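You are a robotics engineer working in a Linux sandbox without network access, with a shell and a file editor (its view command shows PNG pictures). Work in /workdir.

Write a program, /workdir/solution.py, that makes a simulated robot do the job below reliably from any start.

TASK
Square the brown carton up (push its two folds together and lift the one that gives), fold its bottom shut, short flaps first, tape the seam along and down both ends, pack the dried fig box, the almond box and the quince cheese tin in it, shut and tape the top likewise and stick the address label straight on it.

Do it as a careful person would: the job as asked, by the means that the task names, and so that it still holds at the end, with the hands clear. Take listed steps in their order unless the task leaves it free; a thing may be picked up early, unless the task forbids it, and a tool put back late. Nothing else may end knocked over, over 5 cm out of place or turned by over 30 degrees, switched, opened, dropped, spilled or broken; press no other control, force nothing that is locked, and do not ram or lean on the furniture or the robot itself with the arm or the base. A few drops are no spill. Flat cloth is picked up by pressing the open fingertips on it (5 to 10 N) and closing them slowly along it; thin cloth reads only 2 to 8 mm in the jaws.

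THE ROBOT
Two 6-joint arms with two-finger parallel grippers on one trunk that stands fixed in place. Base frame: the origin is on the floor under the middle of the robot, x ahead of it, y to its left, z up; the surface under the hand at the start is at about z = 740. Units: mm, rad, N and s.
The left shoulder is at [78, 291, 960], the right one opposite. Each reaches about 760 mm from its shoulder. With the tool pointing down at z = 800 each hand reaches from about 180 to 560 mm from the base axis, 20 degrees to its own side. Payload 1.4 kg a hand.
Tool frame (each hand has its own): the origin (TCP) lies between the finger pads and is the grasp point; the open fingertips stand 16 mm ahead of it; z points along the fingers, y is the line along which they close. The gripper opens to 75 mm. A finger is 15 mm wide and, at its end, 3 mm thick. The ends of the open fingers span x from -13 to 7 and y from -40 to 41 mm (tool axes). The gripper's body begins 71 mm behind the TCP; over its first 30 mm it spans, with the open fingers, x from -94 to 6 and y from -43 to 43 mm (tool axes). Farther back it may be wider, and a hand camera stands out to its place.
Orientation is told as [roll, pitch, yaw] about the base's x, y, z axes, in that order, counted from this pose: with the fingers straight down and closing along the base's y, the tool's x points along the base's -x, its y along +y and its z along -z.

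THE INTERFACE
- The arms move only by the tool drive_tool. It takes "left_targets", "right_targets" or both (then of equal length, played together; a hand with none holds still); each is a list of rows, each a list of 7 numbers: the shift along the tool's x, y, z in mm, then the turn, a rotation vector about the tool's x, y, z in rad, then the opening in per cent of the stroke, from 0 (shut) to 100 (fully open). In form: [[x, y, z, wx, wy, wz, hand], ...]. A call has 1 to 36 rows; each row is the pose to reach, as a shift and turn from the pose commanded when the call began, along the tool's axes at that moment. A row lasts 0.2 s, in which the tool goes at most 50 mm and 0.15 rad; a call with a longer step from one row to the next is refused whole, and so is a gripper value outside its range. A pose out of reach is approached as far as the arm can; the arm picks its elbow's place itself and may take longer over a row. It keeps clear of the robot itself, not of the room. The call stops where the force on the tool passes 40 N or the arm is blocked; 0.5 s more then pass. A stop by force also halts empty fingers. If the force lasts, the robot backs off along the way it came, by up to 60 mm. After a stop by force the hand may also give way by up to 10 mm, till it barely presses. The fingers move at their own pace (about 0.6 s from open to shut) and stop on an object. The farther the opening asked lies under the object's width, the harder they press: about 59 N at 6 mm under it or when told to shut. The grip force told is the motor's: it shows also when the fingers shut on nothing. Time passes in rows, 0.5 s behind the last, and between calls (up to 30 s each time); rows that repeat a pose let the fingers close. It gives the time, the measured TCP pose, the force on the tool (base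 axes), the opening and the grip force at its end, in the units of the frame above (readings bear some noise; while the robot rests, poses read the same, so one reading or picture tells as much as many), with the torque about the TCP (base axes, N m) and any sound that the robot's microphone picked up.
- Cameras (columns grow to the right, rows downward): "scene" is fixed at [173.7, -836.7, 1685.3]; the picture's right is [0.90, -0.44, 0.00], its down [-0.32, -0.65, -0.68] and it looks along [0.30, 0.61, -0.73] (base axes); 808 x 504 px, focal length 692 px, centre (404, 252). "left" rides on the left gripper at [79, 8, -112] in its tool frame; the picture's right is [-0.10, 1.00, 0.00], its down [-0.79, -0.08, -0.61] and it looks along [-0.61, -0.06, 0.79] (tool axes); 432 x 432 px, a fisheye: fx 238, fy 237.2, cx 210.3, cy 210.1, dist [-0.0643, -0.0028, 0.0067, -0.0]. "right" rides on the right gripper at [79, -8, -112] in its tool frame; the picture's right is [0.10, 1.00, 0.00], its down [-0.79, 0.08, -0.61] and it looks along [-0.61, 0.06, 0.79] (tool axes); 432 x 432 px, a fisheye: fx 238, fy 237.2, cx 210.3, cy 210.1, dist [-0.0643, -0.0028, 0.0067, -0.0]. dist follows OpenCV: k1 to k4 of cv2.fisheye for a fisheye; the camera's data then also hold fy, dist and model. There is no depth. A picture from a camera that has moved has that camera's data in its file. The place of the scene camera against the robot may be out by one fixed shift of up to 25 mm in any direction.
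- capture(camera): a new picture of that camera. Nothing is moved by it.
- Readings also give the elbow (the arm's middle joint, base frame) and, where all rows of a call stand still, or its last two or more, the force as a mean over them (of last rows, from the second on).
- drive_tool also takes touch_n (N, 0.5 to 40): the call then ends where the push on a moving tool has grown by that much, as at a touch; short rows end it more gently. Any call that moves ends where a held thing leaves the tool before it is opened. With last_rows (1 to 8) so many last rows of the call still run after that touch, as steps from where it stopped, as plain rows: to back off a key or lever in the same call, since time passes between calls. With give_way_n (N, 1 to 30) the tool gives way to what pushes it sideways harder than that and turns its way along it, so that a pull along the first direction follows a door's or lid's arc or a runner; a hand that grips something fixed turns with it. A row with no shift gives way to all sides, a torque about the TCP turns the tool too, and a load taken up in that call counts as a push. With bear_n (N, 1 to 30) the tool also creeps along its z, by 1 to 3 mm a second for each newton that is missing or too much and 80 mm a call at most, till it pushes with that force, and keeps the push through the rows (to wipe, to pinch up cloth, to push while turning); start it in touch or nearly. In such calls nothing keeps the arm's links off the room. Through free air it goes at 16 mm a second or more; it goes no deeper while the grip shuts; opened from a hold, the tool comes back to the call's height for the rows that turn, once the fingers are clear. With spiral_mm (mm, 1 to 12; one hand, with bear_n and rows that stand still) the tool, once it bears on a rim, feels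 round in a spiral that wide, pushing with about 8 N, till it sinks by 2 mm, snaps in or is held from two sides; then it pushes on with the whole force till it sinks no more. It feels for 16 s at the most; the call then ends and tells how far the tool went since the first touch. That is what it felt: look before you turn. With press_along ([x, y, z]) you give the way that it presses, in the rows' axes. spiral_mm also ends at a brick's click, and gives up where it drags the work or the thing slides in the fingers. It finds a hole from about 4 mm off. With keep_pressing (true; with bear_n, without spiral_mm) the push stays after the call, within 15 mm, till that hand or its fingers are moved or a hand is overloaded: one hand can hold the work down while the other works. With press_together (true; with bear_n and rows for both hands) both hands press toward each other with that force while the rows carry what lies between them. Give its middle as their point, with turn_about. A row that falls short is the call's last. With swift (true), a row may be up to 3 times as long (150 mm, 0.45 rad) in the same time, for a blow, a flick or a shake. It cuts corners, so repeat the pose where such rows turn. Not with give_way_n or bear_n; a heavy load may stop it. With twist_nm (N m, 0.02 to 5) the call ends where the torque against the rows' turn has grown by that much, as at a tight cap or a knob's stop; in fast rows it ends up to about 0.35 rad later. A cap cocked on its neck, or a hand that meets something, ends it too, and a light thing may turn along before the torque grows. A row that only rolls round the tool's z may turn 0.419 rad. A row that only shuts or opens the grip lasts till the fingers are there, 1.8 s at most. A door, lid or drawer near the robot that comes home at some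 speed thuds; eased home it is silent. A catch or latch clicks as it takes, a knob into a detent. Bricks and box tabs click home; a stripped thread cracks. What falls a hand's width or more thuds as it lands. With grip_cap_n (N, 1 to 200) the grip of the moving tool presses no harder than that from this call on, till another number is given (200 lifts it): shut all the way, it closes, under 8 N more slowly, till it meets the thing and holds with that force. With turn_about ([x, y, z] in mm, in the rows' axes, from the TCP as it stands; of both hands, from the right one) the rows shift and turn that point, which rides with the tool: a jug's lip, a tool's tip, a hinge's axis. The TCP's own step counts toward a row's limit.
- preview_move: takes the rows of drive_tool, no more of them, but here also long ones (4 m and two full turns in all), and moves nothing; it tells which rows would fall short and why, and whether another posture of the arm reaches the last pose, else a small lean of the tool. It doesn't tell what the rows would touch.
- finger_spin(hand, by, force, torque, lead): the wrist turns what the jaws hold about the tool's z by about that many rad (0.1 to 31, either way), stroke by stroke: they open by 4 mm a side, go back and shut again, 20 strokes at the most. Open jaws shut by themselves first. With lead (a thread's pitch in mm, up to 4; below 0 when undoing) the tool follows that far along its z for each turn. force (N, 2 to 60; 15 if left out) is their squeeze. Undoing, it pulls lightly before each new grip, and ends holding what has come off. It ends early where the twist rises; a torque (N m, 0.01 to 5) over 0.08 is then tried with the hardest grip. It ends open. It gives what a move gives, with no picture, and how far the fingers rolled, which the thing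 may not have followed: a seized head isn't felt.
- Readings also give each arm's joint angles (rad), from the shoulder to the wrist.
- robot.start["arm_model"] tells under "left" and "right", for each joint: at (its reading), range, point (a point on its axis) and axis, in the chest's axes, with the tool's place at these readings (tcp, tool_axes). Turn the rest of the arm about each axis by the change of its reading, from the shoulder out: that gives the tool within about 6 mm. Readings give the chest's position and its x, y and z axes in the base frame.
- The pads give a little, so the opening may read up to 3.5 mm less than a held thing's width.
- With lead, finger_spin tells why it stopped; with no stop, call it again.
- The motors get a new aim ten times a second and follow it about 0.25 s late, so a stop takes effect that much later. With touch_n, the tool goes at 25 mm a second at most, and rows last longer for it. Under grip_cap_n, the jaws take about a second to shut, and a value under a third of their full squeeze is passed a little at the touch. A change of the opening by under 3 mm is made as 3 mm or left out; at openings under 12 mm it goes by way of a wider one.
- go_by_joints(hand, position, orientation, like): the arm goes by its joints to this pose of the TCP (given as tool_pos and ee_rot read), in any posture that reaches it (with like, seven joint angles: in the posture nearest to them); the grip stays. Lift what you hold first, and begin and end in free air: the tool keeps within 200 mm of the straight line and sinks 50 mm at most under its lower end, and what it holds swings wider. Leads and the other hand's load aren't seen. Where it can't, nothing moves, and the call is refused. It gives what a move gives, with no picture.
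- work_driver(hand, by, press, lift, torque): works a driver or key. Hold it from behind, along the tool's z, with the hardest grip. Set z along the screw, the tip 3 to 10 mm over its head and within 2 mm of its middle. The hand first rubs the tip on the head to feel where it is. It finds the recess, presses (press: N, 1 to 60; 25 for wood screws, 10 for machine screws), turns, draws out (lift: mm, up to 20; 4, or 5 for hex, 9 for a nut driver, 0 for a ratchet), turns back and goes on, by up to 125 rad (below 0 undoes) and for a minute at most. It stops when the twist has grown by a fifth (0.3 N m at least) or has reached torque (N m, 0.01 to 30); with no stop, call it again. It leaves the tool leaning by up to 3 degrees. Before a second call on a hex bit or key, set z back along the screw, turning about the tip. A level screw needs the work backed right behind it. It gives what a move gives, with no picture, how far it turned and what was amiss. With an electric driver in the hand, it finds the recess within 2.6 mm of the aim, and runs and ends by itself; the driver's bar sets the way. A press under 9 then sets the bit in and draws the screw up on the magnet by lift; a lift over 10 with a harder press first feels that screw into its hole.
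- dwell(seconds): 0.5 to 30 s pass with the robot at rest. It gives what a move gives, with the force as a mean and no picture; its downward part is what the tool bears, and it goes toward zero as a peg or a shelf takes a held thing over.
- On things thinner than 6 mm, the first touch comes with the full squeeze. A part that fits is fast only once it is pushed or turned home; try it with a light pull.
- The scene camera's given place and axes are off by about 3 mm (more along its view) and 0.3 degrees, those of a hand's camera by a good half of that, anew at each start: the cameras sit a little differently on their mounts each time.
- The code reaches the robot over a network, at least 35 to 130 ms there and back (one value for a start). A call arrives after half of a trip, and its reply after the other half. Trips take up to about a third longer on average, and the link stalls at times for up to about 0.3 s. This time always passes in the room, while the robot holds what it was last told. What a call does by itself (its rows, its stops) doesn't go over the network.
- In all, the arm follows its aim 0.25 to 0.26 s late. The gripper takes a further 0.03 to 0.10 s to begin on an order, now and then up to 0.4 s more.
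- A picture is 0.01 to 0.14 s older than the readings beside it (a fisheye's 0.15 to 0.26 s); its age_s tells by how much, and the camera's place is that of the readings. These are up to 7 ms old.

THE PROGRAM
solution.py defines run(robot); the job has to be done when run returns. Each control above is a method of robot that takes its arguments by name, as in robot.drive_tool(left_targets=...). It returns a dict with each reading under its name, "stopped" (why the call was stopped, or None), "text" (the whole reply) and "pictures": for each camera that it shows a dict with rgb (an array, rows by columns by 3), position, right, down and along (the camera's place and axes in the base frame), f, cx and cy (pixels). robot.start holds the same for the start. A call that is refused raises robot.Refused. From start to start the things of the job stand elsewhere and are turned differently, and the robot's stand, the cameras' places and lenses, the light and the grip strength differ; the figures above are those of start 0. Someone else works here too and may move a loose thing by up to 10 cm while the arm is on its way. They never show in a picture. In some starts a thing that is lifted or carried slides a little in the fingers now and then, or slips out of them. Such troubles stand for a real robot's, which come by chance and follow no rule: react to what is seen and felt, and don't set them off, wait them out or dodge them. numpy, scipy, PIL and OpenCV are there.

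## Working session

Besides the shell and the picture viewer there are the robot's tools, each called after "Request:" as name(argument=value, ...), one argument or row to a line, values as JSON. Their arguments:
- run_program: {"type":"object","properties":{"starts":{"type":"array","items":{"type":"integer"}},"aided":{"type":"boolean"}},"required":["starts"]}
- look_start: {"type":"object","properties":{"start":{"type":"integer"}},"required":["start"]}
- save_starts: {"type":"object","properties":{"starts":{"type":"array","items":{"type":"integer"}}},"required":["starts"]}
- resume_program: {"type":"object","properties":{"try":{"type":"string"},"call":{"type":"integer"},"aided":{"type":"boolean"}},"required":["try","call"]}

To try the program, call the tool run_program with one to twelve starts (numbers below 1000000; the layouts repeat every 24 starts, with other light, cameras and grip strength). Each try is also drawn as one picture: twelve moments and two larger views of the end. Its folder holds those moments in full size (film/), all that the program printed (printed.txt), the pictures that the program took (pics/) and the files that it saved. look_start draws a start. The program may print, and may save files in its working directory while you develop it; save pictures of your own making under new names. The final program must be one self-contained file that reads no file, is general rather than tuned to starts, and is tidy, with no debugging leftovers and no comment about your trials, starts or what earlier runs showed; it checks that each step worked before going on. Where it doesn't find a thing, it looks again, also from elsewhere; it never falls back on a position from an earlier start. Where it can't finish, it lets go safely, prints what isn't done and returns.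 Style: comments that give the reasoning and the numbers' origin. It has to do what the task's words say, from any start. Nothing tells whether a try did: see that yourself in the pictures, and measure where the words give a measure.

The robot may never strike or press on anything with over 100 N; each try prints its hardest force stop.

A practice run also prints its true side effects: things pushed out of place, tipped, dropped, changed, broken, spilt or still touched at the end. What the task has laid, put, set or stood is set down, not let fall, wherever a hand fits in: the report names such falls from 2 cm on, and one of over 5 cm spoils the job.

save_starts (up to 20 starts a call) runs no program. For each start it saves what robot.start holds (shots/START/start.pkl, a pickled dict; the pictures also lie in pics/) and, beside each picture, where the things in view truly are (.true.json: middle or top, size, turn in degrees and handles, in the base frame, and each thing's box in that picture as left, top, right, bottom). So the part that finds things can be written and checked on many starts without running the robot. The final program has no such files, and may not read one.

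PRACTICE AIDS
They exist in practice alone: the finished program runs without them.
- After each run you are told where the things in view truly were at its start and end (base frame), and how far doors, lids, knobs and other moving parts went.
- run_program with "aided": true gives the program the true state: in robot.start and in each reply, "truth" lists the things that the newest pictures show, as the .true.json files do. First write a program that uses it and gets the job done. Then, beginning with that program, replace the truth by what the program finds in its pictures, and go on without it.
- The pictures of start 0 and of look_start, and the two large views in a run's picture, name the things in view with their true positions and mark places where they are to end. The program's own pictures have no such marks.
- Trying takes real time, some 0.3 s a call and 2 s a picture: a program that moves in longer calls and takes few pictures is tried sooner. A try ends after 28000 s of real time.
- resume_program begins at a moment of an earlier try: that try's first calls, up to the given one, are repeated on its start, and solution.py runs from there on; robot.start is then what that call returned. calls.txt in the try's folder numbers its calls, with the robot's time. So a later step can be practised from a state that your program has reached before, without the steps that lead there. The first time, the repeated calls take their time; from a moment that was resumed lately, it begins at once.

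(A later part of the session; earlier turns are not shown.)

```bash
cd /workdir && wc -l src/*.py dev/*.py | tail -50
```

```text
  207 src/a_math.py
  289 src/b_rig.py
   69 src/c_model.py
  165 dev/base.py
    1 dev/cal6.py
   59 dev/calfit.py
    3 dev/common.py
   80 dev/dev.py
    3 dev/dry.py
   18 dev/e1.py
   24 dev/e2.py
   27 dev/e3.py
   20 dev/e4.py
   14 dev/e5.py
   19 dev/e6.py
   11 dev/e7.py
   10 dev/e8.py
    3 dev/env.py
   41 dev/errfit.py
   34 dev/fake.py
   29 dev/lay.py
   23 dev/ov.py
   90 dev/rig2.py
   27 dev/search_tape.py
   17 dev/sheet.py
   17 dev/t1.py
    7 dev/t2.py
  186 dev/x0.py
    7 dev/x1.py
    5 dev/x2.py
   20 dev/x3.py
   16 dev/x4.py
   14 dev/x5.py
   15 dev/x6.py
    9 dev/x7.py
    3 dev/x8.py
 1582 total
```

```bash
cd /workdir && cat src/b_rig.py
```

```text
# ---------------------------------------------------------------- moving the arms

# Measured by reversing each joint in free air: how far it stays behind its command, and its play behind the reading.
DRAG = vec(0.28, 0.62, 0.52, 0.33, 0.48, 0.40) * DEG
PLAY = vec(0.18, 0.03, 0.03, 0.03, 0.06, 0.09) * DEG
STIFFNESS = vec(80, 80, 80, 10, 10, 10)      # N m/rad, from the give under known loads
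TIP = vec(-1, 0, 16)                         # middle of the fingertips, tool frame
OPEN = 75.0
STAND = Box((-85, 0, 595), np.eye(3), (440, 1000, 600))     # the plate that carries the arms


def to(p=None, R=None, gap=None, push=None):
    """A waypoint: TCP, tool axes, opening (mm) and the force to press with; None keeps what was."""
    return [p, R, gap, push]


def tip_at(point, R, spot=TIP, gap=None, push=None):
    """The waypoint that puts a spot of the tool (or of what it holds) on a point."""
    return to(point - R @ spot, R, gap, push)


class Arm:
    """What is known of one arm. All poses but `sent` are true ones, with the reading errors taken out."""

    def __init__(self, hand):
        self.hand = hand
        self.offset, self.shift, self.eye = np.zeros(6), np.zeros(3), np.zeros(6)     # joints, base, camera mount
        self.sense = np.zeros(6)        # the way each joint last moved, -1 to 1
        self.trim = np.zeros(6)         # what is left of the following error
        self.gap, self.push, self.spot = OPEN, np.zeros(3), TIP
        self.load = None                # weight (N) and its place in the tool frame
        self.held = None                # balls that cover a held thing
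        self.width = None               # the opening on a held thing
        self.aim = self.sent = None

    def joints(self, p, R):
        return ik(self.hand, p - self.shift, R)[0]

    def pose(self, q):
        p, R = fk(self.hand, q)
        return p + self.shift, R

    def reach(self, p, R):
        """Margin (rad) to the joints' ends, which hold for the readings and so for the uncorrected posture."""
        return float(np.min(ik(self.hand, *fk(self.hand, self.joints(p, R) - self.offset))[1]
                            if np.min(ik(self.hand, p - self.shift, R)[1]) > -0.1 else -1))

    def balls(self, q, gap=None):
        gap = self.gap if gap is None else gap
        centres, radii = arm_balls(self.hand, q, max(gap, self.width or 0), self.held)
        return centres + self.shift, radii

    def lead(self, q, sense, push):
        """How far the command has to lie beyond a true posture: reading error, friction, load and wanted push."""
        torque = joint_torque(self.hand, q, push, self.spot)
        if self.load is not None:
            torque = torque + joint_torque(self.hand, q, self.load[0] * Z, self.load[1])
        return (DRAG + PLAY) * sense + torque / STIFFNESS + self.trim - self.offset


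class Rig:
    """Both arms, driven in true poses. `room` returns the boxes that free moves keep away from."""

    def __init__(self, robot, room):
        self.robot, self.room, self.reply = robot, room, robot.start
        self.arm = {h: Arm(h) for h in HANDS}
        self.rng = np.random.default_rng(0)
        for h in HANDS:
            self.arm[h].sent = self.arm[h].aim = self.read(h)

    def read(self, hand):
        roll, pitch, yaw = self.reply[hand + '_ee_rot']
        return vec(*self.reply[hand + '_tool_pos']), Rz(yaw) @ Ry(pitch) @ Rx(roll) @ DOWN

    def posture(self, hand):
        arm = self.arm[hand]
        return ik(hand, *self.read(hand))[0] + arm.offset - PLAY * arm.sense

    def at(self, hand):
        return self.arm[hand].pose(self.posture(hand))

    def point(self, hand, spot=TIP):
        p, R = self.at(hand)
        return p + R @ spot

    def opening(self, hand):
        return self.reply[hand + '_grip_width']

    def wait(self, seconds):
        self.reply = self.robot.dwell(seconds=seconds)

    def grip(self, hand, gap, cap=200):
        self.reply = self.robot.drive_tool(**{hand + '_targets': [[0, 0, 0, 0, 0, 0, gap / OPEN * 100]]},
                                           grip_cap_n=cap)
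        self.arm[hand].gap = gap

    def steps(self, ways, speed, turn):
        """Cuts the waypoints of one or both hands into rows that keep in step."""
        rows = {h: [] for h in ways}
        last = {h: [*self.arm[h].aim, self.arm[h].gap, self.arm[h].push] for h in ways}
        for i in range(max(map(len, ways.values()))):
            goal = {h: [old if new is None else new for new, old in zip(w[min(i, len(w) - 1)], last[h])]
                    for h, w in ways.items()}
            spin = {h: rotvec(last[h][1].T @ goal[h][1]) for h in ways}
            n = max(int(np.ceil(max(norm(goal[h][0] - last[h][0]) / speed, norm(spin[h]) / turn,
                                    norm(goal[h][3] - last[h][3]) / 2, 1) - 1e-6)) for h in ways)
            for h in ways:
                a, b = last[h], goal[h]
                rows[h] += [(a[0] + (b[0] - a[0]) * t, a[1] @ rot(spin[h] * t), b[2], a[3] + (b[3] - a[3]) * t)
                            for t in np.arange(1, n + 1) / n]
            last = goal
        return rows

    def go(self, left=None, right=None, speed=25, turn=0.1, hold=0, **options):
        """Straight moves through the waypoints; speed (mm) and turn (rad) are per row. False if it was stopped."""
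        ways = {h: w for h, w in zip(HANDS, (left, right)) if w is not None}
        rows = self.steps(ways, speed, turn)
        return self.play({h: r + r[-1:] * hold for h, r in rows.items()}, **options)

    def move(self, hand, *ways, **options):
        return self.go(**{hand: list(ways)}, **options)

    def shift(self, hand, by, **options):
        return self.move(hand, to(self.arm[hand].aim[0] + by), **options)

    def commands(self, rows):
        """Each row with the pose to send for it. Where the lead makes a step too long for a row, it is halved."""
        plan = {h: [] for h in rows}
        state = {h: (self.arm[h].joints(*self.arm[h].aim), self.arm[h].sense, ik(h, *self.arm[h].sent)[0])
                 for h in rows}
        for i in range(len(next(iter(rows.values())))):
            new, parts = {}, 1
            for h, (before, sense, sent) in state.items():
                q = self.arm[h].joints(*rows[h][i][:2])
                sense = np.clip(sense + (q - before) / (0.15 * DEG), -1, 1)
                new[h] = q, sense, q + self.arm[h].lead(q, sense, rows[h][i][3])
                (p0, R0), (p1, R1) = fk(h, sent), fk(h, new[h][2])
                parts = max(parts, int(np.ceil(max(norm(p1 - p0) / 47, norm(rotvec(R0.T @ R1)) / 0.125))))
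            for h in rows:
                plan[h] += [(*fk(h, q), new[h][1], rows[h][i]) for q in np.linspace(state[h][2], new[h][2], parts + 1)[1:]]
            state = new
        return plan

    def play(self, rows, **options):
        plan = self.commands(rows)
        while all(plan.values()):
            targets = {}
            for h in plan:
                p0, R0 = self.arm[h].sent
                targets[h] = np.array([[*R0.T @ (p - p0), *rotvec(R0.T @ R), row[2] / OPEN * 100]
                                       for p, R, _, row in plan[h][:36]])
            # A call ends before it has turned by 1.9 rad, where rotation vectors stop adding up well.
            turned = np.max([np.linalg.norm(t[:, 3:6], axis=1) for t in targets.values()], 0)
            count = int(np.argmax(np.r_[turned, 9] > 1.9))
            self.reply = self.robot.drive_tool(**{h + '_targets': t[:count].tolist() for h, t in targets.items()},
                                               **options)
            stopped = self.reply['stopped']
            row = re.search(r'row (\d+)', stopped or '')
            last = (min(int(row.group(1)), count) if row else count) - 1
            for h in plan:
                arm = self.arm[h]
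                start = plan[h][last - 1][0] if last else arm.sent[0]
                p, R, arm.sense, row = plan[h][last]
                arm.sent, arm.aim, (arm.gap, arm.push) = (p, R), row[:2], row[2:]
                if stopped:
                    self.after_stop(h, start, 'measured one' in stopped)
                plan[h] = plan[h][count:]
            if stopped:
                return False
        return True

    def after_stop(self, hand, start, reset):
        """A stop leaves the command on the row's line as far as the tool got, or puts it on the measured pose."""
        arm = self.arm[hand]
        if reset:
            arm.sent, arm.push = self.read(hand), np.zeros(3)
        else:
            line = arm.sent[0] - start
            arm.sent = start + line * ((self.read(hand)[0] - start) @ line) / max(line @ line, 1e-9), arm.sent[1]
        q = ik(hand, *arm.sent)[0]
        arm.aim = arm.pose(q - arm.lead(q + arm.offset, arm.sense, arm.push))

    def feel(self, hand):
        """The force with which the hand's spot presses, from how far the soft joints stay behind their aim."""
        arm, q = self.arm[hand], self.posture(hand)
        levers = np.array([joint_torque(hand, q, axis, arm.spot) for axis in (X, Y, Z)]).T / STIFFNESS[:, None]
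        return arm.push + np.linalg.lstsq(levers, arm.joints(*arm.aim) - q, rcond=None)[0]

    def settle(self, hand):
        """In free air: takes out what is left of the following error."""
        arm = self.arm[hand]
        arm.trim = np.clip(arm.trim + arm.joints(*arm.aim) - self.posture(hand), -0.1, 0.1)
        self.move(hand, to(), hold=1)

    # -- free moves

    def clearance(self, hand, q, boxes, gap=None, other=True):
        """For each posture, the least gap to the table, the stand, the boxes and the other arm."""
        centres, radii = self.arm[hand].balls(q, gap)
        gaps = [centres[..., 2] - radii - TABLE] + [b.distance(centres) - radii for b in boxes]
        least = np.minimum(np.min(gaps, 0).min(-1), (STAND.distance(centres) - radii)[..., :-13].min(-1))
        if other:
            mate = self.arm[OTHER[hand]]
            c, r = mate.balls(mate.joints(*mate.aim))
            d2 = (centres ** 2).sum(-1)[..., None] + (c ** 2).sum(-1) - 2 * centres @ c.T
            least = np.minimum(least, (np.sqrt(np.maximum(d2, 0)) - r - radii[:, None]).min((-1, -2)))
        return least

    def judge(self, hand, ways, boxes, gap=None, other=False, table=False):
        """Least joint margin (rad) and least gap (mm) to the boxes over a list of waypoints."""
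        p, R = np.array([w[0] for w in ways]), np.array([w[1] for w in ways])
        arm = self.arm[hand]
        reach = arm.reach(p, R)
        if reach < 0:
            return reach, -1e3
        q = arm.joints(p, R)
        if table or other:
            return reach, float(self.clearance(hand, q, boxes, gap, other).min())
        return reach, clear_of(arm.balls(q, gap), boxes)

    def route(self, hand, goal, gap):
        """A path in joint space that keeps 20 mm off everything, or less close to its two ends."""
        arm, boxes = self.arm[hand], self.room()
        start = arm.joints(*arm.aim)
        ends = [(q, float(self.clearance(hand, q, boxes, gap))) for q in (start, goal)]
        reach = min(0.03, arm.reach(*arm.aim) - 1e-3, arm.reach(*arm.pose(goal)) - 1e-3)

        def free(a, b):
            q = np.linspace(a, b, int(np.abs(b - a).max() / 0.03) + 2)
            need = np.min([np.full(len(q), 20.0)] + [c - 1 + 15 * np.abs(q - e).max(1) for e, c in ends], 0)
            p, R = arm.pose(q)
            return (np.abs(arm.joints(p, R) - q).max() < 1e-3 and arm.reach(p, R) >= reach
                    and bool((self.clearance(hand, q, boxes, gap) >= need).all()))

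        if free(start, goal):
            return [start, goal]
        # Two trees grow toward each other (RRT-connect); the path is then cut short.
        trees = [[(start, None)], [(goal, None)]]
        low, high = np.minimum(start, goal) - 0.7, np.maximum(start, goal) + 0.7
        for attempt in range(2500):
            mine, theirs = trees[attempt % 2], trees[1 - attempt % 2]
            wish = self.rng.uniform(np.maximum(low, RANGE[:, 0]), np.minimum(high, RANGE[:, 1]))
            near = min(mine, key=lambda node: norm(node[0] - wish))
            new = near[0] + (wish - near[0]) * min(1, self.rng.uniform(0.08, 0.6) / norm(wish - near[0]))
            if not free(near[0], new):
                continue
            mine.append((new, near))
            meet = min(theirs, key=lambda node: norm(node[0] - new))
            if free(new, meet[0]):
                break
        else:
            raise GiveUp(f'the {hand} arm finds no free way')
        halves = []
        for node in ((mine[-1], meet) if attempt % 2 == 0 else (meet, mine[-1])):
            halves.append([])
            while node:
                halves[-1].append(node[0])
                node = node[1]
        path = halves[0][::-1] + halves[1]
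        for _ in range(40):
            i, j = sorted(self.rng.integers(0, len(path) - 1, 2))
            a, b = (path[k] + (path[k + 1] - path[k]) * self.rng.random() for k in (i, j))
            if i < j and free(a, b):
                path = path[:i + 1] + [a, b] + path[j + 1:]
        return path

    def travel(self, hand, way, pace=1.0):
        """Takes one hand to a waypoint through free air."""
        arm = self.arm[hand]
        gap = arm.gap if way[2] is None else way[2]
        if arm.reach(way[0], way[1]) < 0.02:
            raise GiveUp(f'the {hand} arm cannot reach {np.round(way[0])}')
        path = self.route(hand, arm.joints(way[0], way[1]), max(gap, arm.gap))
        fine = np.vstack([np.linspace(a, b, 40) for a, b in zip(path, path[1:])])
        p, R = arm.pose(fine)
        turn = np.linalg.norm(Rotation.from_matrix(np.swapaxes(R[:-1], 1, 2) @ R[1:]).as_rotvec(), axis=1)
        # Rows of 36 mm or 0.11 rad leave room for the lead under the call's limits; the ends are eased.
        cost = np.r_[0, np.cumsum(np.maximum(np.linalg.norm(np.diff(p, axis=0), axis=1) / 36, turn / 0.11))] / pace
        share = np.r_[0.5, np.ones(max(int(np.ceil(cost[-1] - 1.1)), 0)), 0.6]
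        marks = np.cumsum(share) / share.sum() * cost[-1]
        p, R = arm.pose(np.column_stack([np.interp(marks, cost, column) for column in fine.T]))
        if not self.play({hand: [(a, b, gap, np.zeros(3)) for a, b in zip(p, R)]}):
            raise Stopped(f"the {hand} arm was stopped on its way: {self.reply['stopped']}")


class Stopped(GiveUp):
    """A free move that ended early, as when a held thing slips out."""
```

Request:
resume_program(
  try="035_start6",
  call=109,
  aided=true,
)

```text
start 6: the program ran to its end; ended at 281 s after 40 calls; force stops 0; side effects: parcel back bottom is still touched; picture: runs/038_start6/film.png
truly, at the start (base frame, mm): dried fig box middle [353.0, 113.0, 758.0], turned -84.0 degrees; brown carton inside top [440.0, -55.0, 818.0], turned -90.0 degrees; almond box middle [417.0, 288.0, 757.0], turned -80.0 degrees; quince cheese tin middle [385.0, -385.0, 762.0], turned -90.0 degrees; address label middle [595.0, 200.0, 815.0], turned -90.0 degrees; brown carton back bottom flap middle [396.0, -205.0, 751.0], turned to 0.0 degrees (shut 90.0, open 0.0); brown carton right bottom flap middle [400.0, -235.0, 744.0], turned to -0.0 degrees (shut 90.0, open 0.0); brown carton back wall middle [490.0, -205.0, 751.0], turned to 178.0 degrees (shut 90.0, open 0.0); brown carton front bottom flap middle [396.0, -55.0, 742.0], turned to 0.0 degrees (shut 90.0, open 0.0); brown carton right wall middle [490.0, -235.0, 744.0], turned to 2.0 degrees (shut 90.0, open 0.0); brown carton left bottom flap middle [400.0, -25.0, 748.0], turned to 0.0 degrees (shut 90.0, open 0.0); brown carton left wall middle [490.0, -25.0, 748.0], turned to 2.0 degrees (shut 90.0, open 0.0); brown carton back top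 flap middle [584.0, -205.0, 751.0], turned to 0.0 degrees (shut 90.0, open 0.0); brown carton right top flap middle [580.0, -235.0, 744.0], turned to -0.0 degrees (shut 90.0, open 0.0); label feeder middle [621.0, 200.0, 777.0], turned -90.0 degrees; brown carton front top flap middle [584.0, -55.0, 742.0], turned to 0.0 degrees (shut 90.0, open 0.0)
truly, at the end (base frame, mm): brown carton middle [459.0, -20.0, 871.0], turned 18.0 degrees; dried fig box middle [418.0, 396.0, 758.0], turned 10.0 degrees; brown carton inside top [436.0, 53.0, 921.0], turned 18.0 degrees; almond box middle [417.0, 288.0, 757.0], turned -80.0 degrees; quince cheese tin middle [385.0, -386.0, 762.0], turned -91.0 degrees; address label middle [595.0, 200.0, 815.0], turned -90.0 degrees; brown carton left bottom flap middle [374.0, 32.0, 923.0], turned to 90.6 degrees (shut 90.0, open 0.0); brown carton back bottom flap middle [430.0, 92.0, 927.0], turned to 90.4 degrees (shut 90.0, open 0.0); brown carton front bottom flap middle [456.0, -10.0, 964.0], turned to 16.3 degrees (shut 90.0, open 0.0); brown carton left wall middle [337.0, 22.0, 871.0], turned to 87.4 degrees (shut 90.0, open 0.0); brown carton right bottom flap middle [504.0, 77.0, 921.0], turned to 93.3 degrees (shut 90.0, open 0.0); brown carton back wall middle [419.0, 128.0, 871.0], turned to 92.6 degrees (shut 90.0, open 0.0); brown carton right wall middle [541.0, 87.0, 871.0], turned to 87.4 degrees (shut 90.0, open 0.0); brown carton left top flap middle [337.0, 22.0, 781.0], turned to 0.2 degrees (shut 90.0, open 0.0); brown carton front top flap middle [459.0, -20.0, 778.0], turned to 0.4 degrees (shut 90.0, open 0.0); brown carton right top flap middle [541.0, 87.0, 782.0], turned to -0.8 degrees (shut 90.0,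 open 0.0)
truly, parts that move: brown carton back bottom flap turns from 90 (shut) to 0 (open) degrees: 0 at the start, -3.4 to 90.4 on the way, 90.4 at the end; brown carton right bottom flap turns from 90 (shut) to 0 (open) degrees: -0 at the start, -0 to 93.9 on the way, 93.3 at the end; brown carton back wall turns from 90 (shut) to 0 (open) degrees: 178 at the start, 87.9 to 178 on the way, 92.6 at the end; brown carton front bottom flap turns from 90 (shut) to 0 (open) degrees: 0 at the start, -0.3 to 35.1 on the way, 16.3 at the end; brown carton right wall turns from 90 (shut) to 0 (open) degrees: 2 at the start, 2 to 92.1 on the way, 87.4 at the end; brown carton left bottom flap turns from 90 (shut) to 0 (open) degrees: 0 at the start, 0 to 90.6 on the way, 90.6 at the end; brown carton left wall turns from 90 (shut) to 0 (open) degrees: 2 at the start, 2 to 92.1 on the way, 87.4 at the end; brown carton back top flap turns from 90 (shut) to 0 (open) degrees: 0 at the start, -0.3 to 1.2 on the way, -0.3 at the end
```

```bash
cd /workdir && dev/L 150 | tail -70; cat dev/x8.py
```

```text
flap     t=231 l spot [430. 116. 980.] err [-0.6  0.2 -1.6] [ 0.1  0.3 -0.2] F [-1.3  0.3  1.3] w 2.6
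  10  r Fn -0.0 F [-0.2  0.1  0.4] err [-2. -4. -6.]
  20  r Fn 1.0 F [0.2 1.2 0.4] err [-3. -6. -6.]
  30  r Fn 2.5 F [ 0.9  2.8 -0. ] err [-2. -8. -6.]
   [0 30] bB=3 fB=6 lB=89 rB=94 fT=1 lT=0 rT=-0 rw=87 c=[446  44 873] x[-0.   -0.02 -1.  ] y[-0.96  0.27 -0.  ]
  45  r Fn 3.6 F [ 1.1  4.6 -0.3] err [ -3. -12.  -9.]
  60  r Fn 2.7 F [1.3 5.5 0.1] err [ -5. -12. -14.]
   [1 60] bB=5 fB=6 lB=89 rB=94 fT=1 lT=0 rT=-0 rw=87 c=[455  63 871] x[-0.  0. -1.] y[-0.97  0.23  0.  ]
  75  r Fn 2.1 F [ 1.6  6.5 -0.4] err [ -6. -11. -12.]
  90  r Fn 2.6 F [ 2.3  7.6 -2.6] err [-6. -9. -6.]
   [2 90] bB=7 fB=6 lB=89 rB=94 fT=-1 lT=0 rT=-0 rw=87 c=[459  75 872] x[-0.  0. -1.] y[-0.98  0.21  0.  ]
  62  r Fn 2.3 F [ 1.   3.4 -0.7] err [ -2. -17.  -6.]
  76  r Fn 1.9 F [ 1.5  4.6 -0.8] err [ -4. -13. -10.]
  90  r Fn 2.1 F [ 1.6  5.5 -2.1] err [ 0. -9. -4.]
   [3 90] bB=5 fB=5 lB=89 rB=93 fT=1 lT=0 rT=-0 rw=87 c=[459  67 871] x[ 0. -0. -1.] y[-0.98  0.2  -0.  ]
press    t=254 r spot [485. -34. 897.] err [-15.2 -20.2 -35. ] [-4.8  5.8 -1.7] F [-1.5 -3.3  6.8] w 0.0
== mark one call 130 t=254
twist    t=257 l spot [421. 111. 970.] err [ 1.  25.1 -0.6] [ 3.4 -0.5  4.9] F [-0.6  6.2  0.3] w 2.6
   [4 twist] bB=38 fB=20 lB=89 rB=93 fT=2 lT=0 rT=-0 rw=92 c=[457  59 873] x[ 0.    0.02 -1.  ] y[-0.98  0.22  0.  ]
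twist    t=260 l spot [422.  56. 982.] err [  8.4 -10.4  37.6] [-13.   -7.9   2.4] F [-3.1  2.3 13.7] w 3.2
   [5 twist] bB=40 fB=35 lB=89 rB=93 fT=11 lT=-0 rT=-0 rw=87 c=[458  40 885] x[ 0.03  0.28 -0.96] y[-1.    0.04 -0.02]
   [6 pre] bB=20 fB=17 lB=89 rB=93 bT=1 fT=1 lT=0 rT=-1 rw=87 c=[436  52 871] x[ 0. -0. -1.] y[-0.95 -0.3  -0.  ]
  50  l Fn 4.0 F [ 1.5 -2.4 -3. ] err [-2. 11.  4.]
  65  l Fn 5.7 F [ 1.9 -2.4 -5. ] err [-1.  6.  3.]
  78  l Fn 4.9 F [ 1.  -1.6 -4.6] err [ 0.  3. -2.]
  90  l Fn 4.8 F [ 0.4 -0.9 -4.8] err [-0.  3. -0.]
   [7 90] bB=88 fB=19 lB=90 rB=93 fT=2 lT=0 rT=-1 rw=87 c=[437  50 871] x[-0. -0. -1.] y[-0.95 -0.3   0.  ]
hold     t=278 l spot [412.  49. 927.] err [-2.6  3.8 -5.5] [ 1.4  1.  -0.2] F [ 0.8  1.7 11.9] w 35.8
   [8 held] bB=90 fB=16 lB=91 rB=93 fT=0 lT=0 rT=-1 rw=87 c=[436  53 871] x[ 0. -0. -1.] y[-0.95 -0.3  -0.  ]
hold     t=280 l spot [412.  50. 927.] err [-3.1  5.  -5.7] [ 1.7  1.  -0.1] F [ 1.3  1.2 12.6] w 35.8
[ -0.24  -0.89 -12.59]
== mark shut call 148 t=280
   [9 shut] bB=90 fB=16 lB=91 rB=93 fT=0 lT=0 rT=-1 rw=87 c=[436  53 871] x[ 0. -0. -1.] y[-0.95 -0.3  -0.  ]
def exp(robot,st):
    g=restore(robot,st); end='bottom'
    shut_long(g,W.c,end); keep(g,'shut'); peek(g,'scene','shut')
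```

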